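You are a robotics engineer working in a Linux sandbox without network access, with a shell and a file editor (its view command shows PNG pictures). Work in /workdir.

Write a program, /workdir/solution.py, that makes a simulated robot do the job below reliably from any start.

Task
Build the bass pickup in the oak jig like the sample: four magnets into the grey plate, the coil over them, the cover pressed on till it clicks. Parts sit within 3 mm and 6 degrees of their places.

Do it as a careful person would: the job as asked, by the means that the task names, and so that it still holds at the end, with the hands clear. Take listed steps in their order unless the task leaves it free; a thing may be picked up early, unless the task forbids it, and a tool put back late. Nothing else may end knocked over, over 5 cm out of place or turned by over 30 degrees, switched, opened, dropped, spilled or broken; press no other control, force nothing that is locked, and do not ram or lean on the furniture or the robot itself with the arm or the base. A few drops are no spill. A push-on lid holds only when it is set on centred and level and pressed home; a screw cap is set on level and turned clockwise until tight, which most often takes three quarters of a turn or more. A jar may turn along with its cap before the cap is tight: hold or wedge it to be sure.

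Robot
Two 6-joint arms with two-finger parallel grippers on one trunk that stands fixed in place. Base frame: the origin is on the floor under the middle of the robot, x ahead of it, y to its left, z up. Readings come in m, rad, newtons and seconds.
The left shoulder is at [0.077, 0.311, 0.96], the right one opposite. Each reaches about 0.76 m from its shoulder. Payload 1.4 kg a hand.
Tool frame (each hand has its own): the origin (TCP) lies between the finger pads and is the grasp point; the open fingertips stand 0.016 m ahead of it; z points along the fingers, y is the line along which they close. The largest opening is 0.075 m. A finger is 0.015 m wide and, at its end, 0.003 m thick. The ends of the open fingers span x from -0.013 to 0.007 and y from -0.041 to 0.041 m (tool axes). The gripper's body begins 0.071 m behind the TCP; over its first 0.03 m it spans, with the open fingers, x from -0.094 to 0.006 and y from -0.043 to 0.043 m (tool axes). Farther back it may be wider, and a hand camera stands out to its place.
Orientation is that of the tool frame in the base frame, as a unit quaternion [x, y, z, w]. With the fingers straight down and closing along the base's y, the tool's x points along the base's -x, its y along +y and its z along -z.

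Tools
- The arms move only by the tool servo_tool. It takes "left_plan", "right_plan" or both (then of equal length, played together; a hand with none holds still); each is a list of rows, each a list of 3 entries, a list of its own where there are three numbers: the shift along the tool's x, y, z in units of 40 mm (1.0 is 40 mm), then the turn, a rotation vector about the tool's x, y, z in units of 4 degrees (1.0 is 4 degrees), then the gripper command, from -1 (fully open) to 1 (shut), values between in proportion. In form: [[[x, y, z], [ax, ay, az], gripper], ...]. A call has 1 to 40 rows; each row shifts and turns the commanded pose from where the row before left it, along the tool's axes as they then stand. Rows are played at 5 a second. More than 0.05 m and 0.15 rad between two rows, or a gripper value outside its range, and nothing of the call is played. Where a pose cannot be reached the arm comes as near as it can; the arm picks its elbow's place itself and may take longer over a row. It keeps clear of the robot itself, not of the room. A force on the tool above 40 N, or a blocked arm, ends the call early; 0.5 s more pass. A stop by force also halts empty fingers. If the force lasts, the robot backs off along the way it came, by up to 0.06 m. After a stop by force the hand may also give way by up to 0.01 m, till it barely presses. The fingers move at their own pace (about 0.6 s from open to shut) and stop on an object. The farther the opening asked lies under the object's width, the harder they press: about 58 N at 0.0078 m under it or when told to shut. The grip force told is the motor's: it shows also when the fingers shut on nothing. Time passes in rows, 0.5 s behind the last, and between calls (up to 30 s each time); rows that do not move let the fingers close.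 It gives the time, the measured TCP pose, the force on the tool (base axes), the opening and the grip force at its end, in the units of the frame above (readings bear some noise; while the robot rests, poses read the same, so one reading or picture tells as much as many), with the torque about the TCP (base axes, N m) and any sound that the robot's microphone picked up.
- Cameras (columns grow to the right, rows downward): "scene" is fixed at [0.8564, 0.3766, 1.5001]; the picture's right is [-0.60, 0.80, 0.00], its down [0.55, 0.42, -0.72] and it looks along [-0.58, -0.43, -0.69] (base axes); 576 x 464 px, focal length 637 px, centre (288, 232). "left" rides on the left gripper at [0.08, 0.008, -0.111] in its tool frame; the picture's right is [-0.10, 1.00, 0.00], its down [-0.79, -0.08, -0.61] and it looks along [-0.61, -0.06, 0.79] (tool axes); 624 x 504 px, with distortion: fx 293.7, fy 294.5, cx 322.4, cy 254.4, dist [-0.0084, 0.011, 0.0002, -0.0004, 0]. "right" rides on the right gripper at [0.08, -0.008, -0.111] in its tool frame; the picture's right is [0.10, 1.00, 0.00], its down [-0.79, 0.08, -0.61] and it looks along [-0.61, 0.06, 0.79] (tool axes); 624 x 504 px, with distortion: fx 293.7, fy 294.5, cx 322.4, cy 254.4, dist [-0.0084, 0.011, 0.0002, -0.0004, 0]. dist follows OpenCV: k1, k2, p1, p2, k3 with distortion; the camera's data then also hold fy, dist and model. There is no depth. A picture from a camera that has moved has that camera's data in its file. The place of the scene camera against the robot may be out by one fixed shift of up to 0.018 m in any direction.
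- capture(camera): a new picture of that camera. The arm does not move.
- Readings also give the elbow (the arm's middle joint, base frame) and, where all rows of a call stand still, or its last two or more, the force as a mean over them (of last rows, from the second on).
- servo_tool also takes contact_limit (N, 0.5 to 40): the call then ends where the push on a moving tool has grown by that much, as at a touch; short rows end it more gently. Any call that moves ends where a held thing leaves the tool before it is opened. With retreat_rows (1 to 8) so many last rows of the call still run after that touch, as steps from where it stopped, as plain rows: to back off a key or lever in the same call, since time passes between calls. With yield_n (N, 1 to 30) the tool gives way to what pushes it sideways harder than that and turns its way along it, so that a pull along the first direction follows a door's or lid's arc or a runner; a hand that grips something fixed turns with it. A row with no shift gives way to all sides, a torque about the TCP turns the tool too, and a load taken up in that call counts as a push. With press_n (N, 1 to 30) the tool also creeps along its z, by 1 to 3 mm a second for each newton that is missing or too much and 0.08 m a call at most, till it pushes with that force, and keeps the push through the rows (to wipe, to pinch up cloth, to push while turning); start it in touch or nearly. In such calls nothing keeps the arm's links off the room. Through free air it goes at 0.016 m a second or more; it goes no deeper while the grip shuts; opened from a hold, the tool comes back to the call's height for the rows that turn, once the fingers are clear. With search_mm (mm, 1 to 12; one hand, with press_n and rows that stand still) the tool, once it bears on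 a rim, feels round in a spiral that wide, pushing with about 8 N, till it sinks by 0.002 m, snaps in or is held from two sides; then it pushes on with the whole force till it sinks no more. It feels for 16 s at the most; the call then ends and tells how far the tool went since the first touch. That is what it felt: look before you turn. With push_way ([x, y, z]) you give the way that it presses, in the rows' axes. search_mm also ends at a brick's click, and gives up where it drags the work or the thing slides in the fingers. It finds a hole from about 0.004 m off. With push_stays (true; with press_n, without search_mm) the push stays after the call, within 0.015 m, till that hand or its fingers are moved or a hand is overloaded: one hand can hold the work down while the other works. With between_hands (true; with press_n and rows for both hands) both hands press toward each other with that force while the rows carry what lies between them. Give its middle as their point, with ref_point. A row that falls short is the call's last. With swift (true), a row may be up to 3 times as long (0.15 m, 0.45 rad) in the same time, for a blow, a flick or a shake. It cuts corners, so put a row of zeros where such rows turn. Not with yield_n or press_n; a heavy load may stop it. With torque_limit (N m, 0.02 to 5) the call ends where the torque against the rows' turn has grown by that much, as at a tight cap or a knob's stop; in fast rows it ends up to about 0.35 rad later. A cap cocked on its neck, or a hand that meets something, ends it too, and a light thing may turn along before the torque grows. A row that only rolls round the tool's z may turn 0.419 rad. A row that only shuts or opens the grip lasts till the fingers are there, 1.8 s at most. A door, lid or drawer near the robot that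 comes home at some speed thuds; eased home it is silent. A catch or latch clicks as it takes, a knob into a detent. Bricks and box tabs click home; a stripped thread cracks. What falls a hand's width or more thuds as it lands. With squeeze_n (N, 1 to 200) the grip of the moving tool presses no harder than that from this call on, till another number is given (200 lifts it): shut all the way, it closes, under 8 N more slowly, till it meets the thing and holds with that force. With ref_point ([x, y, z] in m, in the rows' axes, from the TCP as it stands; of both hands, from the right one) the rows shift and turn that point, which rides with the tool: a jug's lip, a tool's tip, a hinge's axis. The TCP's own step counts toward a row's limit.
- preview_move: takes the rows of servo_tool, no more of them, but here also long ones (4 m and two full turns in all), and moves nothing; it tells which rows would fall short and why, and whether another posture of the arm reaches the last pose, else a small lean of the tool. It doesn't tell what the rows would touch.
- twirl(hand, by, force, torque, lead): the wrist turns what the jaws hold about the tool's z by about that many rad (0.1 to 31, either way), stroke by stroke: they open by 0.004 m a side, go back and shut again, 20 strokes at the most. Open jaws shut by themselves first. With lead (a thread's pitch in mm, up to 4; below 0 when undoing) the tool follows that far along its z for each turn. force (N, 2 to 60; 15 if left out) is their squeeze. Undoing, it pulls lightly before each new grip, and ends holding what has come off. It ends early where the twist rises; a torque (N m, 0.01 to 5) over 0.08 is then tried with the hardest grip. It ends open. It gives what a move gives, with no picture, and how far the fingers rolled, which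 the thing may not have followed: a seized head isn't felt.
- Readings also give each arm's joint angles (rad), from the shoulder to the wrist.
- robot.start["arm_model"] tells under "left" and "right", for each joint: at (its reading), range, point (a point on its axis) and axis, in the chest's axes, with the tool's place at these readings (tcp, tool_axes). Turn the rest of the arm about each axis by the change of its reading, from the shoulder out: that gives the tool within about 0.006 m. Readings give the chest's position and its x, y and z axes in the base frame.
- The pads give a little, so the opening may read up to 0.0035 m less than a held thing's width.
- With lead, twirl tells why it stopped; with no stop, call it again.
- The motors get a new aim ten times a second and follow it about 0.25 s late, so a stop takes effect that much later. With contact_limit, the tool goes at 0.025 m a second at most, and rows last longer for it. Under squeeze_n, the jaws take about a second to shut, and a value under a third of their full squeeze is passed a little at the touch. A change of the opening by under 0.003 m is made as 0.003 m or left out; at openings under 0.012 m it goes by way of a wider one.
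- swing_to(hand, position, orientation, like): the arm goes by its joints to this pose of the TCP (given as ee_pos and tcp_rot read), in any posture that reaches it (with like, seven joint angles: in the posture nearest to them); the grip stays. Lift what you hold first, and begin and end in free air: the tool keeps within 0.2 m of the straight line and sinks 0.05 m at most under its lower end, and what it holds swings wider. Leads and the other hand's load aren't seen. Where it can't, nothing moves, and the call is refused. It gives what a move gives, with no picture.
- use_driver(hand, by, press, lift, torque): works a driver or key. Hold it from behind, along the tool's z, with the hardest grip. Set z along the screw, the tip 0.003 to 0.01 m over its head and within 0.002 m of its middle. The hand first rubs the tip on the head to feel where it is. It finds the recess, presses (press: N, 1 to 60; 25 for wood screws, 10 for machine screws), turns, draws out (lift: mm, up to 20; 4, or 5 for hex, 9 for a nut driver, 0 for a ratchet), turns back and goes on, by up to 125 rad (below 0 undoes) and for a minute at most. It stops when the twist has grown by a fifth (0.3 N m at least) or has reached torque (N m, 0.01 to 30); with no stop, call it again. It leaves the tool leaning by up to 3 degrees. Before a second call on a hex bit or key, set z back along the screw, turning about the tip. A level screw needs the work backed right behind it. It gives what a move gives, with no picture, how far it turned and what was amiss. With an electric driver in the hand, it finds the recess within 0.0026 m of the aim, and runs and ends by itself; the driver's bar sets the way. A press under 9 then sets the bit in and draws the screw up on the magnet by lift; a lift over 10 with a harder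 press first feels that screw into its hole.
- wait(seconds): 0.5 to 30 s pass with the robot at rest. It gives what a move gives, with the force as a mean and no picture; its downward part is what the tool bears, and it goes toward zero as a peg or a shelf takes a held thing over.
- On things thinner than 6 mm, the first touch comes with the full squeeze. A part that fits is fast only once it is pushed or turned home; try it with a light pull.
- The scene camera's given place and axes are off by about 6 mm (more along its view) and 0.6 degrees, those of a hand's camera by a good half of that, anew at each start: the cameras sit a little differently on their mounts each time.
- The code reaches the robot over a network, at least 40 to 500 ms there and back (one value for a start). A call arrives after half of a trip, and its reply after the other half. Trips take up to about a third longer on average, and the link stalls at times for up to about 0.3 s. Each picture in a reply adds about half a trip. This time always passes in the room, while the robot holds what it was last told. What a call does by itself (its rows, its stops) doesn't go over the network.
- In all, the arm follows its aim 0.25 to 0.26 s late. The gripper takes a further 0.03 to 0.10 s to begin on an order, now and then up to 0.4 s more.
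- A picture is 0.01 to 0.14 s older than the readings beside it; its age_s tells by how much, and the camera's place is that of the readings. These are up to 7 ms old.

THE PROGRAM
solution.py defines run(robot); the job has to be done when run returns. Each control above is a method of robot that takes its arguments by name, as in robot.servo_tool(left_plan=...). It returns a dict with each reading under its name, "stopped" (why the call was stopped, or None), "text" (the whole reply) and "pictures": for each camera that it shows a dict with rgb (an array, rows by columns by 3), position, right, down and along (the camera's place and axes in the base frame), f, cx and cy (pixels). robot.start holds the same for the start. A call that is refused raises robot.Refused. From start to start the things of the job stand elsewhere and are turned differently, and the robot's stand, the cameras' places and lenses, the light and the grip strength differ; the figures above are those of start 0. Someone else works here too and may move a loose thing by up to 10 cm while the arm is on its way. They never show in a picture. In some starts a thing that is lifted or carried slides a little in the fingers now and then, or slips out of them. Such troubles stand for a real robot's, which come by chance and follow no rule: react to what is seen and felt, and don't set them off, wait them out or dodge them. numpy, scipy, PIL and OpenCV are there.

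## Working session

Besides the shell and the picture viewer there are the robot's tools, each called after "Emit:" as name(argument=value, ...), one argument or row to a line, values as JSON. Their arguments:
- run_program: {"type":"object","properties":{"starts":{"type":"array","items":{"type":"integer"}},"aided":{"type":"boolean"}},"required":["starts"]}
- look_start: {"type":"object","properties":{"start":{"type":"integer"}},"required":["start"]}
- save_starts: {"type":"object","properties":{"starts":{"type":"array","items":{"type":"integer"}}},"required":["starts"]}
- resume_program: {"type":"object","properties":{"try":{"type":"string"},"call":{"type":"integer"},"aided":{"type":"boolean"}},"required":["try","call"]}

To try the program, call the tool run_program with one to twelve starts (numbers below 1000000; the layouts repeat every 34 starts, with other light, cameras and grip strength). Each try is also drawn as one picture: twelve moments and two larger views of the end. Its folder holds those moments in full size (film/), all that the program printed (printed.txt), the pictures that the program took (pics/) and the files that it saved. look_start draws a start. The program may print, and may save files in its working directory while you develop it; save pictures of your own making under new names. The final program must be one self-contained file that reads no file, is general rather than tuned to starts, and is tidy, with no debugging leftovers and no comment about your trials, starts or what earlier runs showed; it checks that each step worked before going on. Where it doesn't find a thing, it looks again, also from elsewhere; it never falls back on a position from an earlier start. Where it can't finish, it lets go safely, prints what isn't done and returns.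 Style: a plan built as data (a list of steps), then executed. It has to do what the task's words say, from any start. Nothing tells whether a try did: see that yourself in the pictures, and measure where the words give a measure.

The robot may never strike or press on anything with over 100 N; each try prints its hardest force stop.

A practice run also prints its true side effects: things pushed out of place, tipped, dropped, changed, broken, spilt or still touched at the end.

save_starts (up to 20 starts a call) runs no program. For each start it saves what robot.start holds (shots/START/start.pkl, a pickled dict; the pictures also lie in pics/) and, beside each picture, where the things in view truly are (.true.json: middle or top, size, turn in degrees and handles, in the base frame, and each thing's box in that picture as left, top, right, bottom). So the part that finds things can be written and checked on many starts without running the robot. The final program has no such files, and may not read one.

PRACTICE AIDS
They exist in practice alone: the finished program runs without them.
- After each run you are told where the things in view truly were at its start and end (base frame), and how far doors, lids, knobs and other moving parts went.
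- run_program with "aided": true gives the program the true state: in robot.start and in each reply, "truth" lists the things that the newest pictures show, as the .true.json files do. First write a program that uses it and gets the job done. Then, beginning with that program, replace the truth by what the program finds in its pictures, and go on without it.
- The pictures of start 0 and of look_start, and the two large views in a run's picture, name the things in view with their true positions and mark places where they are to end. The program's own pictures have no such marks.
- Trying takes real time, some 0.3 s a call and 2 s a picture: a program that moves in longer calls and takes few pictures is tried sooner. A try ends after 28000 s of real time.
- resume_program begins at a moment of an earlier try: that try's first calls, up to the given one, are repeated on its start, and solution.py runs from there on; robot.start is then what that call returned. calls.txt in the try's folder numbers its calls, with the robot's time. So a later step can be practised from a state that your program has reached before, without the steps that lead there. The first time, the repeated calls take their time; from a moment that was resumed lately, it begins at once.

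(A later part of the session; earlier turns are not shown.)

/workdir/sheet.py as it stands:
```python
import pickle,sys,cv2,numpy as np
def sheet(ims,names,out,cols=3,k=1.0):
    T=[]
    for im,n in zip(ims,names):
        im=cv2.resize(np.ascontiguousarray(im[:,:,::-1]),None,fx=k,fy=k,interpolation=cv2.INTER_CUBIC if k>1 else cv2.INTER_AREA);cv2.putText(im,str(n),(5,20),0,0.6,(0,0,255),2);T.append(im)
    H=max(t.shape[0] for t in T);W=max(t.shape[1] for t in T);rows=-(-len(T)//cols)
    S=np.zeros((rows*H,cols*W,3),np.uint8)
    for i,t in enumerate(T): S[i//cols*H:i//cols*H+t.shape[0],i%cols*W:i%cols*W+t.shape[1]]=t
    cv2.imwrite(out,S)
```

```bash
cd /workdir && cat src/d_arm.py src/e_bench.py
```

```text
# ---------------------------------------------------------------- one arm with its camera

class Arm:
    """Moves one arm through true poses, allowing for its calibration and for the friction in its joints."""

    FRICTION = np.array([4, 18, 12, 13, 10, 6]) * 1e-3     # how far a joint trails its command

    def __init__(self, robot, hand):
        self.robot, self.hand = robot, hand
        self.chain = Chain(robot.start["arm_model"][hand], np.array(robot.start["chest position"]))
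        self.take(robot.start)
        told = pose(robot.start[hand + "_ee_pos"], Rotation.from_quat(robot.start[hand + "_tcp_rot"]).as_rotvec())
        self.told_mount = inverse(told) @ Picture(robot.start["pictures"][hand]).told
        self.calibration = Calibration(self.chain, self.told_mount)
        self.aim = self.chain.solve(told, self.joints)      # the joint angles last commanded
        self.lead = np.array([-self.FRICTION, self.FRICTION])   # command minus outcome, turning back and forth
        self.grip = WIDE
        self.way = np.ones(6)       # which way each joint turned in the last descent
        self.finger_sightings = []
        self.load = None            # the shape of what the fingers hold, and its pose in the tool frame

    def take(self, reply):
        self.reply = reply
        self.joints = np.array(reply[self.hand + "_joint angles"])[Chain.USED]
        self.opening = reply[self.hand + "_opening"]
        self.stray = np.zeros(6)
        return reply

    @property
    def pull(self):
        return np.clip((self.joints - self.aim) / self.FRICTION * 2, -1, 1)

    @property
    def tool(self):
        return self.calibration.tool(self.joints, self.pull) @ motion(self.stray)

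    def row(self, six):
        return [(six[3:] / 0.04).tolist(), (six[:3] / (4 * DEG)).tolist(), float(1 - 2 * self.grip / WIDE)]

    def play(self, path=(), grip=None, rest=0, pace=1.0, **options):
        """Commands these joint angles in turn, then rests for some rows."""
        self.grip = self.grip if grip is None else grip
        stations = [self.aim]
        for goal in path:
            start = stations[-1]
            poses = self.chain.forward(np.linspace(start, goal, 9))
            steps = as_six(inverse(poses[:-1]) @ poses[1:]) * 8
            size = max(np.linalg.norm(steps[:, :3], axis=1).max() / 0.12, np.linalg.norm(steps[:, 3:], axis=1).max() / 0.035)
            stations += list(np.linspace(start, goal, int(size / pace) + 2)[1:])
        poses = self.chain.forward(np.array(stations + stations[-1:] * rest))
        rows = [self.row(six) for six in as_six(inverse(poses[:-1]) @ poses[1:])]
        for first in range(0, len(rows), 40):
            reply = self.take(self.robot.servo_tool(**{self.hand + "_plan": rows[first:first + 40]}, **options))
            if reply["stopped"] or any("out of reach" in key for key in reply):
                self.relax()
                raise Trouble(f"the {self.hand} arm was stopped on its way")
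        self.aim = stations[-1]

    def swing(self, joints):
        """Commands joint angles outright, which also ends any doubt about what was last commanded."""
        target = self.chain.forward(joints)
        self.take(self.robot.swing_to(hand=self.hand, position=target[:3, 3].tolist(),
                                      orientation=Rotation.from_matrix(target[:3, :3]).as_quat().tolist(),
                                      like=np.insert(joints, 2, 0).tolist()))
        self.aim = joints

    def along(self, tools):
        path = self.calibration.joints(tools)
        if not np.isfinite(path).all():
            raise Trouble(f"the {self.hand} arm cannot reach that far")
        return path

    def leads(self, way):
        return np.where(way > 0, self.lead[1], self.lead[0])

    def descend(self, target, further=0.0, height=20 * MM):
        """Comes straight down onto a pose with every joint already pulling its way, and maybe creeps further."""
        path = self.along(raised(target, np.linspace(height, 0, 5)))
        self.way = np.where(path[-1] >= path[0], 1, -1)
        slack = np.clip(0.012 - np.abs(path[-1] - path[0]), 0.003, 0.006)
        self.play([path[0] + self.leads(-self.way) - self.way * slack], rest=1)
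        if further:
            depths = np.r_[0, 0, np.linspace(0, further, int(further / (3 * MM)) + 2)[1:]]
            path = np.vstack([path, self.along(raised(target, -depths))])
        self.play(path + self.leads(self.way), rest=2)

    def learn(self, target, share=1.0):
        """Notes by how much the joints have missed the target of the last descent."""
        goal, reached = self.along(np.array([target, self.tool]))
        self.lead[(self.way > 0).astype(int), np.arange(6)] += share * np.clip(goal - reached, -0.03, 0.03)

    def rise(self, height):
        """Goes straight up by that much, or as far as the arm reaches."""
        path = self.calibration.joints(raised(self.tool, np.linspace(0, height, 6)), self.joints)
        path = path[np.logical_and.accumulate(self.chain.room(path) > np.minimum(-0.1, self.chain.room(self.joints) - 0.01))]
        if len(path) > 1:
            way = np.clip((path[-1] - path[0]) / 0.015, -1, 1)
            self.play(path + np.abs(way) * self.leads(way), rest=1)

    def relax(self):
        """Stops pushing on whatever the hand touches."""
        self.swing(self.joints)

    def press(self, force, **options):
        """Pushes straight down with that force, then relaxes; gives the reply of the push."""
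        reply = self.take(self.robot.servo_tool(**{self.hand + "_plan": [self.row(np.zeros(6))] * 3}, press_n=force,
                                                push_way=(-self.tool[2, :3]).tolist(), **options))
        self.relax()
        return reply

    def look(self, loose=1.0):
        picture = Picture(self.robot.capture(camera=self.hand)["pictures"][self.hand])
        self.block(picture)
        return View(picture, self.calibration, self.joints, self.pull, loose)

    def block(self, picture):
        finger = np.vstack([FINGER, FINGER_ROOT]) + [0, self.opening / 2, 0]
        seen = inverse(self.calibration.mount)
        picture.blocked = picture.hidden([apply(seen, finger[part] * [1, side, 1]) for side in (1, -1)
                                          for part in ([0, 1, 3, 4, 5], [1, 2, 5, 6, 7, 8, 9])], 3)
        picture.blocked[PALM_ROW:] = 1

    def find_fingers(self, picture):
        """Refines where the camera sits from the outline of the fingers in its picture."""
        shape, told = fingers(self.opening), inverse(self.told_mount)
        picture.blocked[:] = 0
        mask = picture.hidden([])
        frame = inverse(self.calibration.mount)
        if not self.finger_sightings:
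            pixels, across, _, _ = picture.outline(shape, told, mask)
            side, depth = np.arange(-10, 10.1, 0.5) * MM, np.arange(-12, 12.1, 3) * MM
            tries = pose(list(itertools.product(side, side, depth))) @ told
            pixels = picture.project(apply(tries, shape.points))
            shade = np.log(picture.channels[BLUE] + 20)
            rise = picture.sample(shade, pixels + 1.5 * across) - picture.sample(shade, pixels - 1.5 * across)
            frame = tries[np.tanh(rise / 0.2).mean(1).argmax()]
        doubt = np.array([0.005] * 3 + [3 * MM] * 3)
        sighting = picture.fit(shape, frame, doubt, mask, faint=2.5)
        if sighting.found > 0.55:
            self.finger_sightings.append(sighting)
            slopes = [np.diag(1 / doubt)] + [s.slope for s in self.finger_sightings]
            goals = [np.zeros(6)] + [s.slope @ as_six(inverse(told) @ s.pose) - s.misfit for s in self.finger_sightings]
            self.calibration.mount = inverse(told @ motion(np.linalg.lstsq(np.vstack(slopes), np.concatenate(goals), rcond=None)[0]))
        self.block(picture)
        return sighting.found > 0.55


# ---------------------------------------------------------------- room to move

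def hand_surface(opening):
    """Points on the fingers, the gripper's body, its camera and the wrist, in the tool frame."""
    points = []
    for z in (16, 12, 8, 3, -3, -9, -15, -22, -29, -36, -43, -50, -57, -64):
        back = np.interp(z, (-64, -29, 8, 16), (-94, -45, -13, -6))
        thick = np.interp(z, (-60, -12, 16), (27, 7.5, 3))
        for x in np.linspace(back, 6.5, 4 if z > -20 else 2):
            points += [(x, side * (opening / 2 / MM + y), z) for side in (1, -1) for y in (0, thick / 2, thick)]
    points += itertools.product((-94, -45, 6), np.linspace(-43, 43, 11), (-71, -101))
    points += itertools.product((62, 98), (-24, -8, 8, 24), (-95, -130))
    points += itertools.product((-78, -8), (-35, 0, 35), (-130, -170))
    return np.array(points) * MM


class Bench:
    """Knows how near a point is to the things on the bench, and to tall clutter."""

    CELL = 10 * MM
    XS, YS = np.arange(0.2, 0.85, CELL), np.arange(-0.5, 0.5, CELL)
    ZS = TABLE + np.arange(35, 106, 10) * MM
    LOW = TABLE + 13 * MM       # flat clutter is not mapped: only the fingertips go below this

    def __init__(self):
        self.voxels = np.stack(np.meshgrid(self.XS, self.YS, self.ZS, indexing="ij"), -1)
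        self.suspect = np.zeros(self.voxels.shape[:3], bool)
        self.empty = np.zeros(self.voxels.shape[:3], bool)
        self.heights = np.full(self.voxels.shape[:2], self.ZS[-3])

    def carve(self, view, mask):
        """Space through which the bare bench top shows is empty."""
        picture = view.picture
        grey, warm = (cv2.blur(picture.channels[channel], (3, 3)) for channel in (GREY, WARM))
        clutter = cv2.dilate(((warm > 0.22 * (grey + 20)) | (grey > 225)).astype(np.uint8), np.ones((5, 5)))
        points = apply(inverse(view.camera), self.voxels.reshape(len(self.XS), -1, 3))
        pixels = picture.project(points)
        seen = (picture.sample(mask, pixels, 1, cv2.INTER_NEAREST) == 0) & (points[..., 2] > 0.05)
        hit = picture.sample(clutter, pixels, 0, cv2.INTER_NEAREST) > 0
        self.suspect |= (seen & hit).reshape(self.empty.shape)
        self.empty |= (seen & ~hit).reshape(self.empty.shape)

    def map(self, things):
        """Tall clutter is what has never shown as empty, from the bench top up, where no known thing stands."""
        layers = np.logical_and.accumulate(self.suspect & ~self.empty, -1).sum(-1)
        for thing in things:
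            layers[self.gap(thing, self.voxels[:, :, 0] * [1, 1, 0]) < 10 * MM] = 0
        self.heights = cv2.dilate(np.r_[self.LOW, self.ZS + 5 * MM][layers], np.ones((3, 3)))

    @staticmethod
    def gap(thing, points):
        local = apply(inverse(thing.pose), points)
        beyond = np.abs(local[..., :2]) - (thing.shape.size[:2] / 2 - thing.shape.corner)
        aside = np.linalg.norm(np.maximum(beyond, 0), axis=-1) + np.minimum(beyond.max(-1), 0) - thing.shape.corner
        return np.maximum(aside, local[..., 2])

    def gaps(self, tools, points, things):
        """For each tool pose, the least distance of these points of the hand to the clutter and to each thing."""
        placed = apply(tools, points)
        rows = np.clip(np.round((placed[..., 0] - self.XS[0]) / self.CELL).astype(int), 0, len(self.XS) - 1)
        columns = np.clip(np.round((placed[..., 1] - self.YS[0]) / self.CELL).astype(int), 0, len(self.YS) - 1)
        ground = self.heights[rows, columns]
        ground[(ground == self.LOW) & (np.linalg.norm(points[:, [0, 2]], axis=1) < 50 * MM)] = TABLE - 5 * MM
        return np.stack([(placed[..., 2] - ground).min(-1)] + [self.gap(thing, placed).min(-1) for thing in things], -1)


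# ---------------------------------------------------------------- choosing how to hold a part

@dataclass
class Handling:
    """How one kind of part is held and put in."""
    leans: np.ndarray           # leans of the hand worth trying
    tilts: tuple                # by how much the part may be tilted as it goes in, for the sake of reach
    tips: float                 # height of the fingertips over the part's foot
    plays: tuple                # how much wider than the part the fingers may open
    entry: float                # height over its seat at which it first has to fit
    accuracy: float             # how near it has to be aimed to go in


HANDLING = {
    MAGNET: Handling(np.arange(-40, 31, 5) * DEG, (0,), 9.5 * MM, (14 * MM, 9 * MM, 6 * MM), HOLE_DEPTH, 0.6 * MM),
    COIL: Handling(np.arange(-40, 36, 5) * DEG, (0, 4, -4, 8, -8), 3 * MM, (14 * MM, 8 * MM), 16 * MM, 0.6 * MM),
    COVER: Handling(np.arange(-40, 36, 5) * DEG, (0, 4, -4, 8, -8), 5 * MM, (14 * MM, 8 * MM), 12 * MM, 0.6 * MM),
}


def grasp(shape, lean):
    """The tool's pose in the frame of a part that it holds."""
    tool = pointing_down(lean) @ pose((0, 0, -11 * MM))
    lowest = apply(tool, np.array([[-6, 0, 16], [6, 0, 16]]) * MM)[..., 2].min(-1)
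    return raised(tool, HANDLING[shape].tips - shape.size[2] - lowest)


@dataclass
class Posture:
    """One way for a hand to stand at a part."""
    cost: float
    turn: np.ndarray            # from the part's own frame to the one in which it is held
    opening: float


def postures(arm, bench, things, shape, frame, grasps, tilts=(0,)):
    """For each grasp, the easiest posture in which this arm has the part at that frame."""
    yaws = np.arange(0, 360, 10 if shape.round else 180) * DEG
    yaw, tilt = (grid.ravel() for grid in np.meshgrid(yaws, np.array(tilts) * DEG))
    turns = level((0, 0, 0), yaw) @ pose(turn=np.outer(tilt, (1, 0, 0)))
    tools = frame @ turns @ grasps[:, None]
    room = np.minimum(*(arm.chain.room(arm.calibration.joints(raised(tools, height))) + allowance
                        for height, allowance in ((0, 0), (28 * MM, 0.03))))
    plays = HANDLING[shape].plays
    costs = np.full(room.shape + (len(plays),), np.inf)
    fine = room > 0.03
    for index, play in enumerate(plays):
        gaps = bench.gaps(tools[fine], hand_surface(shape.size[1] + play), things)
        cramped = 3 * np.sum((1 - np.minimum(gaps / (9 * MM), 1)) ** 2, -1) + 0.4 * index
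        costs[fine, index] = np.where(gaps.min(-1) > 1 * MM, cramped, np.inf)
    costs += (3 * (1 - np.minimum(room / 0.3, 1)) ** 2 - 0.2 * np.minimum(room, 0.6) + (tilt / (7 * DEG)) ** 2)[..., None]
    best = [np.unravel_index(cost.argmin(), cost.shape) for cost in costs]
    return [Posture(cost[i, j], turns[i], shape.size[1] + plays[j]) for cost, (i, j) in zip(costs, best)]


@dataclass
class Transfer:
    """One way to take a part from one place to another."""
    cost: float
    arm: Arm
    grasp: np.ndarray
    take: Posture
    put: Posture
```

```bash
cd /workdir && cat src/f_job.py; cat replay.py shots.py truth.py
```

```text
# ---------------------------------------------------------------- the job

class Job:
    """The two arms at work, and what they know of the bench."""

    def __init__(self, robot):
        self.robot = robot
        self.arms = [Arm(robot, hand) for hand in HANDS]
        self.world, self.bench = World(), Bench()
        self.jig = self.sample = None
        self.loose = []         # parts that still lie about
        self.fitted = {}        # parts in the jig, by their seats
        self.working = None     # the arm that is over the bench
        self.order = None       # the holes in the order in which they are filled

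    @property
    def things(self):
        return [thing for thing in (self.jig, self.sample, *self.loose, *self.fitted.values()) if thing]

    # ------------------------------------------------------------ getting about

    def travel(self, arm, goal, grip=None):
        """Goes to these joint angles in an arch that is high enough for all that is in the way."""
        points = hand_surface(max(arm.opening, grip or 0))
        if arm.load:
            points = np.vstack([points, apply(arm.load[1], arm.load[0].shell)])
        share = (1 - np.cos(np.linspace(0, np.pi, 25)))[:, None] / 2
        arch = np.sqrt(np.sin(np.pi * share)) * [0, -1, 0, 0, 0, 0]
        paths = np.array([arm.joints + (goal - arm.joints) * share + height * arch for height in np.arange(0, 0.6, 0.05)])
        paths = np.clip(paths, arm.chain.low + 0.01, arm.chain.high - 0.01)
        tools = arm.calibration.tool(paths)
        gaps = self.bench.gaps(tools, points, self.things).min(-1)
        run = np.r_[0, np.cumsum(np.linalg.norm(np.diff(apply(tools[0], points), axis=0), axis=-1).max(-1))]
        wanted = np.minimum(25 * MM, np.minimum(gaps[0, 0] + 0.3 * run, gaps[0, -1] + 0.3 * (run[-1] - run)))
        path = paths[np.argmax(np.minimum((gaps - wanted).min(-1), -1 * MM))]
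        path = path[[4, 8, 12, 16, 20, 24]] if run[-1] > 40 * MM else path[[12, 24]]
        way = np.clip((path[-1] - path[-2]) / 0.01, -1, 1)
        path[-1] = np.clip(path[-1] + np.abs(way) * arm.leads(way), arm.chain.low + 0.01, arm.chain.high - 0.01)
        arm.play(path, grip, rest=2)

    def park(self, arm):
        side = np.sign(arm.chain.points[0, 1])
        self.travel(arm, arm.chain.solve(level((0.22, 0.47 * side, 1.0)) @ pointing_down()))
        arm.swing(arm.aim)

    def call_in(self, arm):
        """Makes way for this arm."""
        if self.working not in (None, arm):
            self.park(self.working)
        self.working = arm

    def go_look(self, arm, point, distance, yaw=None):
        """Points a hand camera at a spot, as steeply as the arm allows; yaw is a wish for the hand."""
        yaws, leans = (grid.ravel() * DEG for grid in np.meshgrid(np.arange(-150, 151, 10), np.arange(-40, 41, 10)))
        cameras = level((0, 0, 0), yaws) @ pointing_down(leans) @ arm.calibration.mount
        rays = cameras[:, :3, :3] @ np.array([0, -0.33, 0.944])
        cameras[:, :3, 3] = point - distance * rays
        tools = cameras @ inverse(arm.calibration.mount)
        joints = arm.calibration.joints(tools)
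        gaps = self.bench.gaps(tools, hand_surface(arm.opening), self.things).min(-1)
        cost = np.arccos(-rays[:, 2]) + (0 if yaw is None else 0.5 * np.abs(yaws - yaw))
        cost[(arm.chain.room(joints) < 0.08) | (gaps < 20 * MM)] = np.inf
        if np.isfinite(cost.min()):
            self.call_in(arm)
            self.travel(arm, joints[cost.argmin()])
            return self.observe(arm)
        return None

    # ------------------------------------------------------------ seeing

    def mask(self, arm, view, thing=None):
        """What the hand, its load and nearer things hide of a thing."""
        camera = view.camera
        solids = [apply(inverse(view.calibration.mount) @ arm.load[1], arm.load[0].shell)] if arm and arm.load else []
        for other in self.things if thing else ():
            nearer = np.linalg.norm((other.pose - camera)[:3, 3]) < np.linalg.norm((thing.pose - camera)[:3, 3])
            shell = apply(inverse(camera) @ other.pose, other.shape.shell)
            if (other.top > thing.top + 2 * MM or nearer and other.top >= thing.top) and shell[:, 2].min() > 0.02:
                solids.append(shell)
        return view.picture.hidden(solids)

    def spot(self, view, thing, mask, reach):
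        """Looks for a thing near its known place: None if that is out of view, else its sighting or False."""
        picture, shape = view.picture, thing.shape
        frame = inverse(view.camera) @ thing.pose
        _, _, facing, visible = picture.outline(shape, frame, mask)
        distance = np.linalg.norm(frame[:3, 3])
        if (visible.sum() < (0.2 if shape is JIG else 0.6) * facing.sum() or distance > 0.45
                or view.camera[2, 3] - thing.top < 0.2 * distance or frame[2, 3] < 0.5 * distance):
            return None
        if reach:
            yaws = [0] if shape.round else np.arange(-6, 7, 3) * DEG
            matches = [match for match in picture.search(shape, frame, (reach, reach), yaws, mask) if match[0] > 0.4]
            if not matches:
                return False
            frame = max(matches, key=lambda match: match[0] - 0.2 * np.linalg.norm((match[1] - frame)[:3, 3]) / reach)[1]
        turn = 0.003 if shape.round else 0.015
        sighting = picture.fit(shape, frame, np.array([turn] * 3 + [2 * MM] * 3), mask)
        return sighting if sighting.found > (0.8 if shape is COVER else 0.65) else False

    def observe(self, arm, loose=1.0, target=None):
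        """Takes a picture and measures all known things in it."""
        view = arm.look(loose)
        for thing in self.things:
            steady = thing is self.jig and sum(v.calibration is view.calibration and thing in v.sightings for v in self.world.views) > 2
            reach = 0 if steady else 25 * MM if thing is self.jig else 14 * MM if thing is target else 7 * MM
            if thing is self.jig or view.sightings or self.jig and thing is not self.sample:
                sighting = self.spot(view, thing, self.mask(arm, view, thing), reach)
                if sighting:
                    self.world.accept(view, thing, sighting)
        arm.stray = view.stray
        if view.sightings and not arm.load:
            self.bench.carve(view, view.picture.hidden([]))
        return view

    def find_jig(self, views):
        """Searches the whole bench for the jig, then calibrates both arms on it."""
        centre = level((0.5, 0, PLATE))
        for view in views:
            picture, mask = view.picture, view.picture.hidden([])
            for _, frame, scale in picture.search(JIG, inverse(view.camera) @ centre, (0.22, 0.33), np.arange(0, 180, 5) * DEG,
                                                  mask, (0.94, 1, 1.06), 1.6 * MM)[:3]:
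                frame[:3, 3] /= scale
                sighting = picture.fit(JIG, frame, np.array([0.05] * 3 + [5 * MM] * 3), mask, 5)
                if sighting.seen > 0.8 and sighting.found > 0.82:
                    self.jig = Thing(JIG, level((*(view.camera @ sighting.pose)[:2, 3], PLATE), yaw_of(view.camera @ sighting.pose) % np.pi))
                    return self.world.accept(view, self.jig, sighting)
        return False

    def anchor(self, view):
        """Measures the jig in a view whose pose is still rough."""
        picture, mask = view.picture, view.picture.hidden([])
        for score, frame, scale in picture.search(JIG, inverse(view.camera) @ self.jig.pose, (45 * MM, 45 * MM), np.arange(-9, 10, 3) * DEG,
                                                  mask, (0.88, 0.92, 0.96, 1, 1.04, 1.08, 1.12))[:1]:
            frame[:3, 3] /= scale
            sighting = picture.fit(JIG, frame, np.array([0.05] * 3 + [5 * MM] * 3), mask, 5)
            if sighting.seen > 0.7 and sighting.found > 0.8:
                self.world.accept(view, self.jig, sighting)

    def candidates(self, views, shape, top):
        """All places where the views agree on a thing of this shape, best first."""
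        region = level((self.jig.place[1] - 0.06, self.jig.place[2] + 0.03, top))
        yaws = [0] if shape.round else np.arange(0, 180, 4) * DEG
        found = []
        for view in views:
            for score, frame, _ in view.picture.search(shape, inverse(view.camera) @ region, (0.22, 0.35), yaws, view.picture.hidden([]))[:12]:
                if score > 0.5 and np.linalg.norm(frame[:3, 3]) < 0.45:
                    found.append((score, Thing(shape, view.camera @ frame)))
        rated = []
        for _, thing in sorted(found, key=lambda entry: -entry[0]):
            if any(np.linalg.norm(thing.place[1:] - other.place[1:]) < 7 * MM for _, other, _ in rated):
                continue
            if any(self.bench.gap(other, thing.pose[None, :3, 3] * [1, 1, 0])[0] < 3 * MM for other in self.things):
                continue
            sightings = {view: self.spot(view, thing, self.mask(None, view, thing), 5 * MM) for view in views}
            votes = [sighting.found if sighting else 0 for sighting in sightings.values() if sighting is not None]
            rated.append((sum(votes) / (len(votes) + 1), thing, sightings))
        return sorted(rated, key=lambda entry: -entry[0])

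    def take_in(self, views, wanted):
        """Finds the loose parts anew in these views."""
        self.loose = []
        for shape, count in ([] if self.sample else [(SAMPLE, 1)]) + wanted:
            rated = self.candidates(views, shape, TABLE + shape.size[2]) if count else []
            say(shape.name, [(round(r, 2), (t.place * [57.3, 1000, 1000]).round()) for r, t, _ in rated[:count + 3]])  # DEV
            for rating, thing, sightings in rated[:count]:
                if rating > 0.4:
                    for view, sighting in sightings.items():
                        if sighting:
                            self.world.accept(view, thing, sighting)
                    if shape is SAMPLE:
                        self.sample = thing
                    else:
                        self.loose.append(thing)
        for view in views:
            self.bench.carve(view, view.picture.hidden([]))
        self.bench.map(self.things)
        return len(self.loose) == sum(count for _, count in wanted)

    def survey(self):
        """Calibrates the arms and finds the jig and all parts."""
        for arm in self.arms:
            arm.find_fingers(Picture(self.robot.start["pictures"][arm.hand]))
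            arm.grip = 20 * MM
            self.park(arm)
        views = []
        for arm in self.arms:
            side = np.sign(arm.chain.points[0, 1])
            own = [self.go_look(arm, np.array([x, y * side, PLATE]), 0.31, yaw * side * DEG)
                   for x, y, yaw in ((0.47, 0.18, 0), (0.44, 0.0, 70))]
            own = [view for view in own if view]
            for view in own:
                arm.find_fingers(view.picture)
            if not self.jig and not self.find_jig(own):
                raise Trouble("the jig is nowhere to be seen")
            for distance, yaw in ((0.25, 90), (0.22, -40)):
                own.append(self.go_look(arm, self.jig.pose[:3, 3], distance, yaw * side * DEG))
            for view in own[::-1]:
                if view and self.jig not in view.sightings:
                    self.anchor(view)
            views += [view for view in own if view]
        if not self.take_in(views, [(COIL, 1), (COVER, 1), (MAGNET, 4)]):
            raise Trouble("not all parts are to be seen")

    # ------------------------------------------------------------ handling

    def seat(self, shape, hole=None):
        """Where a part belongs."""
        if shape is MAGNET:
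            return self.jig.pose @ pose((HOLES[hole], 0, shape.size[2] - HOLE_DEPTH))
        tops = np.array([self.fitted[index].place[1:] for index in range(4)])
        along = HOLES @ tops
        return level((*tops.mean(0), PLATE + shape.size[2]), np.arctan2(along[1], along[0]))

    def transfers(self, thing, source, goal, tilts=(0,), others=None):
        """All ways to take a part from one frame to another, best first."""
        others = [other for other in self.things if other is not thing] if others is None else others
        leans = HANDLING[thing.shape].leans
        grasps = grasp(thing.shape, leans)
        liking = (0.3 if thing.shape.round else 1.0) * ((leans - 15 * DEG) / (50 * DEG)) ** 2
        ways = []
        for arm in self.arms:
            takes = postures(arm, self.bench, others, thing.shape, source, grasps)
            puts = postures(arm, self.bench, others, thing.shape, goal, grasps, tilts)
            ways += [Transfer(0.7 * take.cost + put.cost + extra + 0.2 * (arm is not self.working), arm, hold, take, put)
                     for hold, take, put, extra in zip(grasps, takes, puts, liking)]
        return sorted(ways, key=lambda way: way.cost)

    def free_spots(self, thing):
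        """Places on the near half of the bench with room for a part, the roomiest first."""
        spots = np.array(list(itertools.product(np.arange(0.33, 0.5, 0.02), np.arange(-0.16, 0.17, 0.02), [TABLE])))
        space = np.min([self.bench.gap(other, spots) for other in self.things if other is not thing], 0)
        space = np.minimum(space - thing.shape.size[0] / 2, 50 * MM) - 0.05 * np.linalg.norm(spots[:, :2] - [0.4, 0], axis=1)
        chosen = []
        for spot in spots[np.argsort(-space)][:np.sum(space > 0)]:
            if len(chosen) < 4 and all(np.linalg.norm(spot - other) > 50 * MM for other in chosen):
                chosen.append(spot)
        yaws = [0] if thing.shape.round else np.arange(0, 180, 30) * DEG
        return [level(spot + [0, 0, thing.shape.size[2]], yaw) for spot in chosen for yaw in yaws]

    def aim_at(self, arm, target, point, accuracy, tries, watch=None):
        """Repeats a descent onto target() till the given point of the tool arrives within the accuracy."""
        for attempt in range(tries):
            arm.descend(target())
            view = self.observe(arm, target=watch)
            if watch and watch not in view.sightings:
                raise Trouble(f"the {watch.shape.name} is no longer where it was")
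            if arm.load:
                self.check_load(arm, view)
            miss = apply(arm.tool, point) - apply(target(), point)
            say('  aim', (miss.mean(0) * 1000).round(2), np.abs(miss[:, :2]).max().round(5) * 1000, arm.leads(arm.way) * 1000)  # DEV
            close = np.linalg.norm(miss[:, :2], axis=1).max() < accuracy and abs(miss[:, 2].mean()) < 2 * MM
            arm.learn(target(), 0.4 if close else 1.0 if attempt == 0 else 0.7)
            if close:
                return True
        return False

    def check_load(self, arm, view):
        """Measures how the part sits in the fingers."""
        shape, seat = arm.load
        if arm.opening < shape.size[1] - 4 * MM:
            arm.load = None
            raise Trouble(f"the {shape.name} has slipped out of the fingers")
        picture, mount = view.picture, arm.calibration.mount
        mask = 0 * picture.blocked if shape.round else picture.hidden([])
        doubt = np.array([0.003, 0.003, 0.003, 1 * MM, 1 * MM, 1 * MM] if shape.round else [0.005, 0.02, 0.005, 2 * MM, 1 * MM, 1 * MM])
        sighting = picture.fit(shape, inverse(mount) @ seat, doubt, mask, either=shape is not COIL)
        say('  load', round(sighting.seen, 2), round(sighting.found, 2), as_six(inverse(seat) @ mount @ sighting.pose) * 1000, arm.opening)  # DEV
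        if sighting.found > 0.6:
            arm.load = shape, mount @ sighting.pose

    def pick(self, thing, way):
        arm, shape = way.arm, thing.shape
        self.call_in(arm)
        tips = np.array([[0, 0, 11 * MM]])
        above = shape.size[2] - HANDLING[shape].tips + 5 * MM

        def target(height=0.0):
            return raised(thing.pose @ way.take.turn @ way.grasp, height)

        self.travel(arm, arm.along(target(above + 15 * MM)), way.take.opening)
        if thing not in self.observe(arm, target=thing).sightings:
            raise Trouble(f"the {shape.name} is no longer where it was")
        margin = (way.take.opening - shape.size[1]) / 2
        self.aim_at(arm, lambda: target(above), tips, 0.6 * margin, 3, thing)
        self.aim_at(arm, target, tips, 2.2 * MM, 3, thing)
        seat = inverse(arm.tool) @ thing.pose @ way.take.turn
        arm.play(grip=0, rest=5)
        self.loose.remove(thing)
        say('  seat', as_six(way.grasp @ seat) * 1000)  # DEV
        slip = as_six(way.grasp @ seat) * [0, 1, 0, 1, 0, 1]     # the pads centre and square the part
        arm.load = shape, inverse(way.grasp) @ motion(slip)
        arm.rise(35 * MM)
        self.check_load(arm, self.observe(arm))

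    def release(self, arm, opening):
        arm.relax()
        arm.play(grip=opening, rest=4)
        arm.load = None
        arm.rise(30 * MM)

    def set_down(self, way, frame):
        """Stands the part that the hand holds on the bench."""
        arm, shape = way.arm, way.arm.load[0]

        def target(height=0.0):
            return raised(frame @ way.put.turn @ inverse(arm.load[1]), height)

        self.travel(arm, arm.along(target(28 * MM)))
        self.aim_at(arm, lambda: target(6 * MM), arm.load[1][None, :3, 3], 4 * MM, 2)
        arm.descend(target(1 * MM), 5 * MM)
        thing = Thing(shape, level((*(arm.tool @ arm.load[1])[:2, 3], frame[2, 3]), yaw_of(arm.tool @ arm.load[1])))
        self.release(arm, way.put.opening)
        self.loose.append(thing)
        if thing not in self.observe(arm, target=thing).sightings:
            raise Trouble(f"the {shape.name} does not stand where it was put down")
        return thing

    def insert(self, way, hole):
        """Lowers the part that the hand holds into its seat, and lets go."""
        arm, shape = way.arm, way.arm.load[0]
        handling = HANDLING[shape]
        reach = np.array([[-1, 0, 0], [1, 0, 0]]) * (0 if shape.round else HOLES[-1]) - [0, 0, shape.size[2]]
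        foot = pose((0, 0, -shape.size[2]))

        def target(height):
            return raised(self.seat(shape, hole) @ foot @ way.put.turn @ inverse(arm.load[1] @ foot), height)

        def over_seat():
            return (arm.tool @ arm.load[1] @ foot)[2, 3] - (self.seat(shape, hole) @ foot)[2, 3]

        hover = handling.entry + 4 * MM
        self.travel(arm, arm.along(target(max(hover, 18 * MM) + 12 * MM)))
        self.check_load(arm, self.observe(arm))
        for attempt in range(5):
            self.aim_at(arm, lambda: target(hover), apply(arm.load[1], reach), handling.accuracy, 4)
            arm.descend(target(handling.entry - 1.5 * MM), 7 * MM)
            self.check_load(arm, self.observe(arm, 3))
            say('  over seat', over_seat() * 1000, (apply(arm.tool @ arm.load[1], reach) - apply(self.seat(shape, hole), reach)).mean(0) * 1000)  # DEV
            if shape is MAGNET and attempt and over_seat() > 0.5 * handling.entry:
                arm.press(4, search_mm=3)
                self.check_load(arm, self.observe(arm, 3))
                say('  over seat after search', over_seat() * 1000)  # DEV
            if over_seat() < handling.entry - 2.5 * MM:
                break
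            arm.rise(10 * MM)
        else:
            raise Trouble(f"the {shape.name} does not go in")
        if over_seat() > 1.5 * MM:
            depths = np.linspace(0, over_seat() + 2 * MM, int(over_seat() / (3 * MM)) + 3)
            path = arm.along(raised(arm.tool, -depths))
            arm.play(arm.aim + path - path[0], rest=2)
            self.check_load(arm, self.observe(arm, 3))
            say('  over seat finally', over_seat() * 1000)  # DEV
        self.release(arm, way.put.opening)

    def fit(self, shape, hole=None):
        """Brings a part of this shape into its seat, by way of a better place to take it from if need be."""
        seat, tilts = self.seat(shape, hole), HANDLING[shape].tilts
        choices = [(self.transfers(thing, thing.pose, seat, tilts)[0], thing) for thing in self.loose if thing.shape is shape]
        way, thing = min(choices, key=lambda choice: choice[0].cost)
        say('direct', [round(c[0].cost, 2) for c in choices])  # DEV
        if way.cost > 3.5:
            relays = [(self.transfers(thing, thing.pose, spot)[0], self.transfers(thing, spot, seat, tilts)[0], spot)
                      for spot in self.free_spots(thing)]
            first, second, spot = min(relays, key=lambda relay: relay[0].cost + relay[1].cost)
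            say('relay', first.cost, second.cost, spot[:3, 3])  # DEV
            if first.cost + second.cost + 1.5 < way.cost:
                self.pick(thing, first)
                thing = self.set_down(first, spot)
                way = self.transfers(thing, thing.pose, self.seat(shape, hole), tilts)[0]
        if not np.isfinite(way.cost):
            raise Trouble(f"neither arm can bring the {shape.name} to the jig")
        say('FIT', shape.name, hole, way.arm.hand, 'cost %.2f %.2f %.2f' % (way.cost, way.take.cost, way.put.cost), 'lean', np.arcsin(way.grasp[2, 0]) / DEG, 'yaws', yaw_of(thing.pose @ way.take.turn) / DEG, yaw_of(seat @ way.put.turn) / DEG, 'tilt', way.put.turn[2, 1] / DEG, way.take.opening, way.put.opening)  # DEV
        self.pick(thing, way)
        self.insert(way, hole)
        key = hole if shape is MAGNET else shape.name
        self.fitted[key] = Thing(shape, self.seat(shape, hole))
        view = self.observe(way.arm, target=self.fitted[key])
        for k, t in self.fitted.items(): say('  fitted', k, t in view.sightings, (inverse(self.jig.pose) @ t.pose)[:3, 3] * 1000, (t.place[0] - self.jig.place[0]) / DEG)  # DEV

    def fit_magnet(self, number):
        if self.order is None:
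            hardness = []
            for hole, neighbour in ((3, 2), (0, 1)):
                others = [self.jig, self.sample, Thing(MAGNET, self.seat(MAGNET, neighbour))]
                grasps = grasp(MAGNET, HANDLING[MAGNET].leans)
                hardness.append(min(way.cost for arm in self.arms for way in postures(
                    arm, self.bench, [other for other in others if other], MAGNET, self.seat(MAGNET, hole), grasps)))
            self.order = (0, 1, 2, 3) if hardness[0] < hardness[1] else (3, 2, 1, 0)
            say('order', hardness)  # DEV
        self.fit(MAGNET, self.order[number])

    def press_cover(self):
        cover = self.fitted["cover"]
        arm = self.working
        arm.play(grip=0, rest=4)
        target = arm.tool.copy()
        tips = apply(target, np.array([[-6, 0, 16], [6, 0, 16]]) * MM)
        target[:3, 3] += cover.pose[:3, 3] - tips[tips[:, 2].argmin()]
        self.aim_at(arm, lambda: raised(target, 10 * MM), np.zeros((1, 3)), 1.5 * MM, 3)
        for force in (8, 16, 24, 30):
            say(arm.press(force)["text"].split("\n")[-6:])
            self.observe(arm, 5)
            say('tips', apply(arm.tool, np.array([[-6, 0, 16], [6, 0, 16]]) * MM)[:, 2].min() - PLATE)
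        arm.rise(30 * MM)
        self.observe(arm)
        self.go_look(arm, cover.pose[:3, 3], 0.2, 0)
        self.park(arm)


def run(robot):
    job = Job(robot)
    job.survey()
    for number in range(4):
        job.fit_magnet(number)
    job.fit(COIL)
    job.fit(COVER)
    job.press_cover()
import sys,pickle,os,time,runpy
run=sys.argv[1];st,L=pickle.load(open(f'/workdir/runs/{run}/log.pkl','rb'))
class End(BaseException): pass
class Fake:
    class Refused(Exception): pass
    start=st;i=0
    def __getattr__(s,name):
        def call(**kw):
            if s.i>=len(L) or (len(sys.argv)>2 and s.i>=int(sys.argv[2])): raise End('log ends')
            n,k,r=L[s.i];s.i+=1
            if n!=name: raise End(f'diverged at {s.i}: {n} vs {name}')
            if isinstance(r,str): raise s.Refused(r)
            return r
        return call
os.makedirs('/workdir/rp',exist_ok=True);os.chdir('/workdir/rp')
if os.path.exists('say.txt'): os.remove('say.txt')
G={'__name__':'sol'};exec(compile(open('/workdir/solution.py').read(),'/workdir/solution.py','exec'),G)
JOBS=[]
_i=G['Job'].__init__
def init(s,r): _i(s,r);JOBS.append(s)
G['Job'].__init__=init
t=time.time()
try: G['_run'](G['Tap'](Fake()))
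except End as e: print(e)
except G['Trouble'] as e: print('Trouble',e)
print('cpu',round(time.time()-t,1));job=JOBS[0]
if len(sys.argv)>3: globals().update({k:v for k,v in G.items() if not k.startswith('__')});exec(open('/workdir/'+sys.argv[3]).read())
import pickle,sys
from sheet import sheet
# usage: shots.py run out cols k crop(l,t,r,b) calls...
st,L=pickle.load(open(f'runs/{sys.argv[1]}/log.pkl','rb'))
l,t,r,b=map(int,sys.argv[5].split(','));idx=[int(x) for x in sys.argv[6:]] or [i+1 for i,x in enumerate(L) if x[0]=='capture']
sheet([list(L[i-1][2]['pictures'].values())[0]['rgb'][t:b,l:r] for i in idx],idx,'view/'+sys.argv[2]+'.png',int(sys.argv[3]),float(sys.argv[4]))
import pickle,numpy as np,json
def load(i): return pickle.load(open(f'/workdir/shots/{i}/start.pkl','rb'))
def truth(i):
    T={}
    for c in ['scene','left','right']:
        for t in json.load(open(f'/workdir/shots/{i}/pics/000_{c}.true.json'))['things']:
            T.setdefault((t['name'],tuple(t['centre'])),t)
    return list(T.values())
```

```bash
cd /workdir && ls runs/014_start4 && cut -c1-220 runs/014_start4/say.txt | grep -v "^       \(jig\|sample\)" | sed -n '1,400p' | tail -130
```

```text
calls.txt
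film
film.png
log.pkl
pics
printed.txt
say.txt
solution.py
  over seat after search 2.7783309823563584
   #93 t=184.6 servo r 7  [0.4334, -0.0512, 0.8508] F [1.8, 1.3, -1.8] op 0.0077 50.2 
   #94 t=185.6 servo r 2  [0.4397, -0.0557, 0.8848] F [-5.3, -2.9, -1.7] op 0.0077 50.8 
   #95 t=187.7 servo r 7  [0.4339, -0.0505, 0.8501] F [-0.1, -0.2, 1.8] op 0.0077 50.0 
   #96 capture right
       cover seen 0.77 found 1.00 ok dc 5.2 [ 2.5 11.3 19.6 -0.5 -1.3  0.5] [ 85.9 332.9 -22.5]
       magnet seen 1.00 found 1.00 ok dc 5.5 [-0.1  0.1  0.   0.5  0.1 -0.2] [ -0.  487.3 -32.8]
       magnet seen 1.00 found 1.00 ok dc 2.8 [-0.  -0.  -0.  -0.  -0.1  0.8] [ 89.8 425.5 -82.8]
  load 1.0 0.75 [-0.01  0.02  0.    0.04  0.12 -0.06] 0.0077
  aim [ 0.89 -0.03  1.3 ] 0.8899999999999999 [ 5.71 20.08 -2.98 -6.63 -9.14  8.39]
   #97 t=189.3 servo r 3  [0.4346, -0.0552, 0.8705] F [-0.6, 0.4, -2.9] op 0.0077 49.6 
   #98 t=191.4 servo r 7  [0.432, -0.0503, 0.848] F [-1.0, -0.4, 0.6] op 0.0077 50.1 
   #99 capture right
       cover seen 0.75 found 1.00 ok dc 5.7 [ 1.9 11.2 19.4 -0.4 -1.3  0.7] [ 85.9 332.9 -22.5]
       magnet seen 1.00 found 1.00 ok dc 5.6 [-0.1  0.1  0.   0.5  0.2 -0.2] [ -0.  487.3 -32.7]
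       magnet seen 1.00 found 1.00 ok dc 3.6 [ 0.  -0.1 -0.  -0.2 -0.   1.1] [ 89.8 425.4 -82.8]
  load 1.0 0.62 [-0.01  0.04  0.    0.06 -0.1  -0.14] 0.0077
  aim [-1.15  0.51 -1.08] 1.15 [  5.4   20.65   0.71  -8.05 -13.63   3.41]
   #100 t=193.1 servo r 3  [0.4355, -0.0546, 0.8705] F [0.1, 0.1, -2.9] op 0.0077 49.9 
   #101 t=195.2 servo r 7  [0.4339, -0.0496, 0.849] F [0.1, -0.8, 2.6] op 0.0077 49.8 
   #102 capture right
       cover seen 0.78 found 1.00 ok dc 4.4 [ 2.9  9.9 19.4 -0.5 -1.3  1. ] [ 85.9 332.8 -22.4]
       magnet seen 1.00 found 1.00 ok dc 4.9 [-0.1  0.1  0.   0.4  0.1 -0.2] [ -0.  487.3 -32.6]
       magnet seen 1.00 found 1.00 ok dc 4.0 [ 0.  -0.1 -0.  -0.3 -0.1  1.2] [ 89.8 425.4 -82.7]
  load 1.0 0.69 [ 0.01  0.04  0.    0.06  0.07 -0.07] 0.0077
  aim [ 0.72  1.26 -0.23] 1.26 [  4.98  19.18   0.66  -8.93 -10.31   3.98]
   #103 t=196.9 servo r 3  [0.436, -0.0556, 0.8712] F [6.8, 6.7, -1.6] op 0.0077 50.2 
   #104 t=199.0 servo r 7  [0.4325, -0.0525, 0.8478] F [0.9, 0.0, 0.7] op 0.0077 50.0 
   #105 capture right
       cover seen 0.75 found 1.00 ok dc 3.7 [ 3.5 11.5 21.  -0.5 -1.1  0.9] [ 85.9 332.8 -22.3]
       magnet seen 1.00 found 1.00 ok dc 3.8 [-0.1  0.1  0.   0.4  0.1 -0.3] [ -0.  487.2 -32.5]
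       magnet seen 1.00 found 1.00 ok dc 3.7 [ 0.  -0.1 -0.  -0.2 -0.1  1.1] [ 89.8 425.4 -82.6]
  load 1.0 0.69 [-0.02  0.02  0.    0.08 -0.05 -0.11] 0.0077
  aim [-0.71 -1.62 -1.26] 1.6199999999999999 [  4.1   16.56   4.92  -8.98 -10.49   3.18]
   #106 t=200.7 servo r 3  [0.4352, -0.0561, 0.8658] F [5.9, 6.2, -2.9] op 0.0077 50.4 
   #107 t=203.8 servo r 12  [0.434, -0.0507, 0.8423] F [3.1, 1.7, 5.1] op 0.0077 49.7 
   #108 capture right
       cover seen 0.75 found 1.00 ok dc 4.2 [ 1.8  8.9 20.8 -0.5 -1.2  0.8] [ 85.8 332.8 -22.3]
       magnet seen 1.00 found 1.00 ok dc 3.4 [-0.1  0.1  0.   0.3  0.1 -0.5] [ -0.  487.2 -32.5]
       magnet seen 1.00 found 1.00 ok dc 3.6 [-0.  -0.1 -0.  -0.2 -0.2  1. ] [ 89.8 425.4 -82.6]
  load 1.0 0.62 [ 0.    0.02  0.    0.02  0.12 -0.05] 0.0077
  over seat 2.525630807777235 [0.31 0.06 2.53]
   #109 t=221.5 servo r 3 {'press_n': 4, 'push_way': [-0.08, -0.0, 1.0], 'search_mm': 3} [0.4343, -0.0522, 0.8415] F [-0.6, 0.1, 7.7] op 0.0077 50.3  the right tool went since the first touch: [0.0, -0.0003, -0.0001]
   #110 t=222.4 swing r 0  [0.434, -0.0528, 0.8433] F [-6.5, -4.5, -0.2] op 0.0077 50.3 
   #111 capture right
       cover seen 0.75 found 1.00 ok dc 5.0 [ 3.2  8.2 20.7 -0.5 -1.2  1.1] [ 85.8 332.8 -22.3]
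       magnet seen 1.00 found 0.94 ok dc 4.7 [-0.1  0.1  0.   0.4 -0.1 -0.2] [ -0.  487.2 -32.4]
       magnet seen 1.00 found 1.00 ok dc 4.2 [ 0.  -0.  -0.  -0.4 -0.2  1.2] [ 89.8 425.4 -82.5]
  load 1.0 0.69 [-0.01 -0.02  0.    0.05 -0.03 -0.06] 0.0077
  over seat after search 2.6993357537000717
   #112 t=224.9 servo r 7  [0.4337, -0.0533, 0.8511] F [-0.4, -0.1, -2.8] op 0.0077 50.2 
   #113 t=225.9 servo r 2  [0.4413, -0.0549, 0.8811] F [-4.4, -2.3, -1.1] op 0.0077 50.0 
   #114 t=228.0 servo r 7  [0.4344, -0.0509, 0.8506] F [-0.1, -0.7, 1.2] op 0.0077 50.0 
   #115 capture right
       cover seen 0.75 found 1.00 ok dc 2.8 [ 2.8 11.7 21.1 -0.5 -1.   0.5] [ 85.8 332.8 -22.2]
       magnet seen 1.00 found 1.00 ok dc 3.1 [-0.   0.1  0.   0.3  0.1 -0.3] [ -0.  487.2 -32.3]
       magnet seen 1.00 found 1.00 ok dc 3.7 [-0.  -0.  -0.  -0.1 -0.   0.9] [ 89.8 425.4 -82.4]
  load 1.0 0.75 [ 0.    0.    0.    0.05 -0.07 -0.1 ] 0.0077
  aim [1.21 0.12 1.38] 1.21 [  5.25  18.54  -2.55  -5.01 -10.97   1.64]
   #116 t=229.7 servo r 3  [0.4353, -0.0554, 0.8709] F [8.2, 6.8, -1.5] op 0.0077 50.1 
   #117 t=231.8 servo r 7  [0.4327, -0.0516, 0.8482] F [-5.5, -5.7, 1.2] op 0.0077 49.7 
   #118 capture right
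       cover seen 0.75 found 1.00 ok dc 3.9 [ 2.4  9.3 21.  -0.6 -1.1  0.8] [ 85.8 332.8 -22.1]
       magnet seen 1.00 found 1.00 ok dc 4.4 [-0.1  0.1  0.   0.3 -0.1 -0.3] [ -0.  487.2 -32.2]
       magnet seen 1.00 found 0.94 ok dc 3.7 [-0.  -0.  -0.  -0.2 -0.1  1.1] [ 89.8 425.4 -82.4]
  load 1.0 0.62 [-0.05 -0.02  0.   -0.02  0.07 -0.09] 0.0077
  aim [-0.56 -0.64 -1.01] 0.64 [  6.62  21.33  -1.42  -4.3  -10.85   7.02]
   #119 t=233.4 servo r 3  [0.4369, -0.0552, 0.8737] F [3.1, 3.5, -0.2] op 0.0077 49.7 
   #120 t=235.5 servo r 7  [0.4337, -0.0505, 0.8499] F [0.7, -1.2, 1.4] op 0.0077 50.0 
   #121 capture right
       cover seen 0.77 found 1.00 ok dc 3.1 [ 2.8 10.4 18.7 -0.5 -1.1  0.8] [ 85.8 332.8 -22. ]
       magnet seen 1.00 found 1.00 ok dc 2.5 [-0.1  0.1  0.   0.2 -0.  -0.3] [ -0.  487.2 -32.1]
       magnet seen 1.00 found 1.00 ok dc 3.2 [ 0.  -0.1 -0.  -0.2 -0.1  1. ] [ 89.8 425.4 -82.3]
  load 1.0 0.75 [ 0.02  0.02  0.    0.13 -0.11 -0.1 ] 0.0077
  aim [0.22 0.77 0.69] 0.7699999999999999 [  6.45  19.37  -1.36  -5.21 -12.15   3.42]
   #122 t=237.2 servo r 3  [0.4362, -0.0563, 0.8716] F [1.0, 2.2, -2.8] op 0.0077 49.3 
   #123 t=239.3 servo r 7  [0.4335, -0.0512, 0.8495] F [0.4, -0.5, 2.0] op 0.0077 50.1 
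   #124 capture right
       cover seen 0.75 found 1.00 ok dc 3.3 [ 2.9  9.6 21.1 -0.5 -1.   0.8] [ 85.8 332.8 -22. ]
       magnet seen 1.00 found 1.00 ok dc 3.0 [-0.1  0.1  0.   0.3  0.1 -0.1] [ -0.  487.2 -32.1]
       magnet seen 1.00 found 1.00 ok dc 4.0 [-0.  -0.  -0.  -0.1 -0.1  1. ] [ 89.8 425.4 -82.2]
  load 1.0 0.75 [-0.   -0.01  0.    0.07 -0.01 -0.12] 0.0077
  aim [0.12 0.23 0.05] 0.23 [  6.67  19.63   0.76  -5.86 -10.08   2.6 ]
   #125 t=241.1 servo r 3  [0.4363, -0.0541, 0.8678] F [10.0, 8.1, -1.0] op 0.0077 49.7 
   #126 t=244.2 servo r 12  [0.4337, -0.0509, 0.8422] F [2.4, 2.0, 5.2] op 0.0077 50.1 
   #127 capture right
       cover seen 0.75 found 1.00 ok dc 3.9 [ 3.1 10.1 20.4 -0.5 -1.2  0.9] [ 85.8 332.8 -22. ]
       magnet seen 1.00 found 1.00 ok dc 3.2 [-0.1  0.1  0.   0.3  0.  -0.5] [ -0.  487.2 -32. ]
       magnet seen 1.00 found 1.00 ok dc 3.2 [ 0.  -0.1 -0.  -0.3 -0.2  1. ] [ 89.8 425.3 -82.2]
  load 1.0 0.69 [ 0.01  0.    0.    0.05  0.1  -0.06] 0.0077
  over seat 2.047753941877062 [0.15 0.01 2.05]
   #128 t=246.4 servo r 5  [0.4337, -0.0509, 0.842] F [3.9, 2.8, 6.8] op 0.0077 49.4 
   #129 capture right
       cover seen 0.75 found 1.00 ok dc 4.5 [ 4.   8.2 19.8 -0.5 -1.3  1.2] [ 85.8 332.8 -22. ]
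       magnet seen 1.00 found 1.00 ok dc 3.3 [-0.1  0.1  0.   0.3  0.1 -0.4] [ -0.  487.2 -32. ]
       magnet seen 1.00 found 1.00 ok dc 2.9 [ 0.  -0.1 -0.  -0.3 -0.2  1. ] [ 89.8 425.3 -82.2]
  load 1.0 0.56 [-0.02 -0.02  0.   -0.04  0.09 -0.05] 0.0077
  over seat finally 1.923562472506135
   #130 t=247.7 swing r 0  [0.4339, -0.0517, 0.8433] F [3.5, 3.1, 1.5] op 0.0077 50.2 
   #131 t=249.4 servo r 4  [0.4338, -0.0519, 0.843] F [0.6, 0.1, 0.9] op 0.0239 0.0 
   #132 t=251.5 servo r 7  [0.4337, -0.0538, 0.8734] F [0.7, 0.6, -2.9] op 0.0239 0.0 
   #133 capture right
       cover seen 0.75 found 1.00 ok dc 5.0 [  3.5 -15.9 -15.5   0.4  -0.3  -0.7] [ 85.8 332.8 -22. ]
       magnet seen 1.00 found 1.00 ok dc 4.7 [-0.   0.1  0.   0.3 -0.2 -0.3] [ -0.  487.2 -32. ]
       magnet seen 1.00 found 0.69 ok dc 7.8 [ 0.  -0.1 -0.  -0.1  0.5  0.7] [  0.  524.5 -99.4]
       magnet seen 1.00 found 1.00 ok dc 5.9 [ 0.  -0.  -0.  -0.4  0.2  0.7] [ 89.8 425.4 -82.2]
  fitted 0 True [-28.88   0.45  16.  ] 0.24069710726928853
  fitted 1 False [-9.53  0.09 16.  ] -0.012579825959167484
direct [np.float64(1.19), np.float64(0.73)]
FIT magnet 2 right cost 0.73 -0.07 0.67 lean -14.999999999999998 yaws 20.000799538833583 89.5718572549549 tilt 0.0 0.0235 0.0235
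   #134 t=257.2 servo r 16  [0.5337, -0.092, 0.8597] F [-1.7, 0.3, 0.5] op 0.0239 0.1 
   #135 capture right
       magnet seen 1.00 found 1.00 ok dc 2.2 [-0.1  0.2  0.   0.1  0.3 -0.2] [ -0.  487.7 -31.4]
Traceback (most recent call last):
  File "solution.py", line 1247, in run
    try: _run(tap)
         ~~~~^^^^^
  File "solution.py", line 1211, in run
    job.fit_magnet(number)
    ~~~~~~~~~~~~~~^^^^^^^^
  File "solution.py", line 1187, in fit_magnet
    self.fit(MAGNET, self.order[number])
    ~~~~~~~~^^^^^^^^^^^^^^^^^^^^^^^^^^^^
  File "solution.py", line 1170, in fit
    self.pick(thing, way)
    ~~~~~~~~~^^^^^^^^^^^^
  File "solution.py", line 1078, in pick
    raise Trouble(f"the {shape.name} is no longer where it was")
<run_path>.Trouble: the magnet is no longer where it was
```

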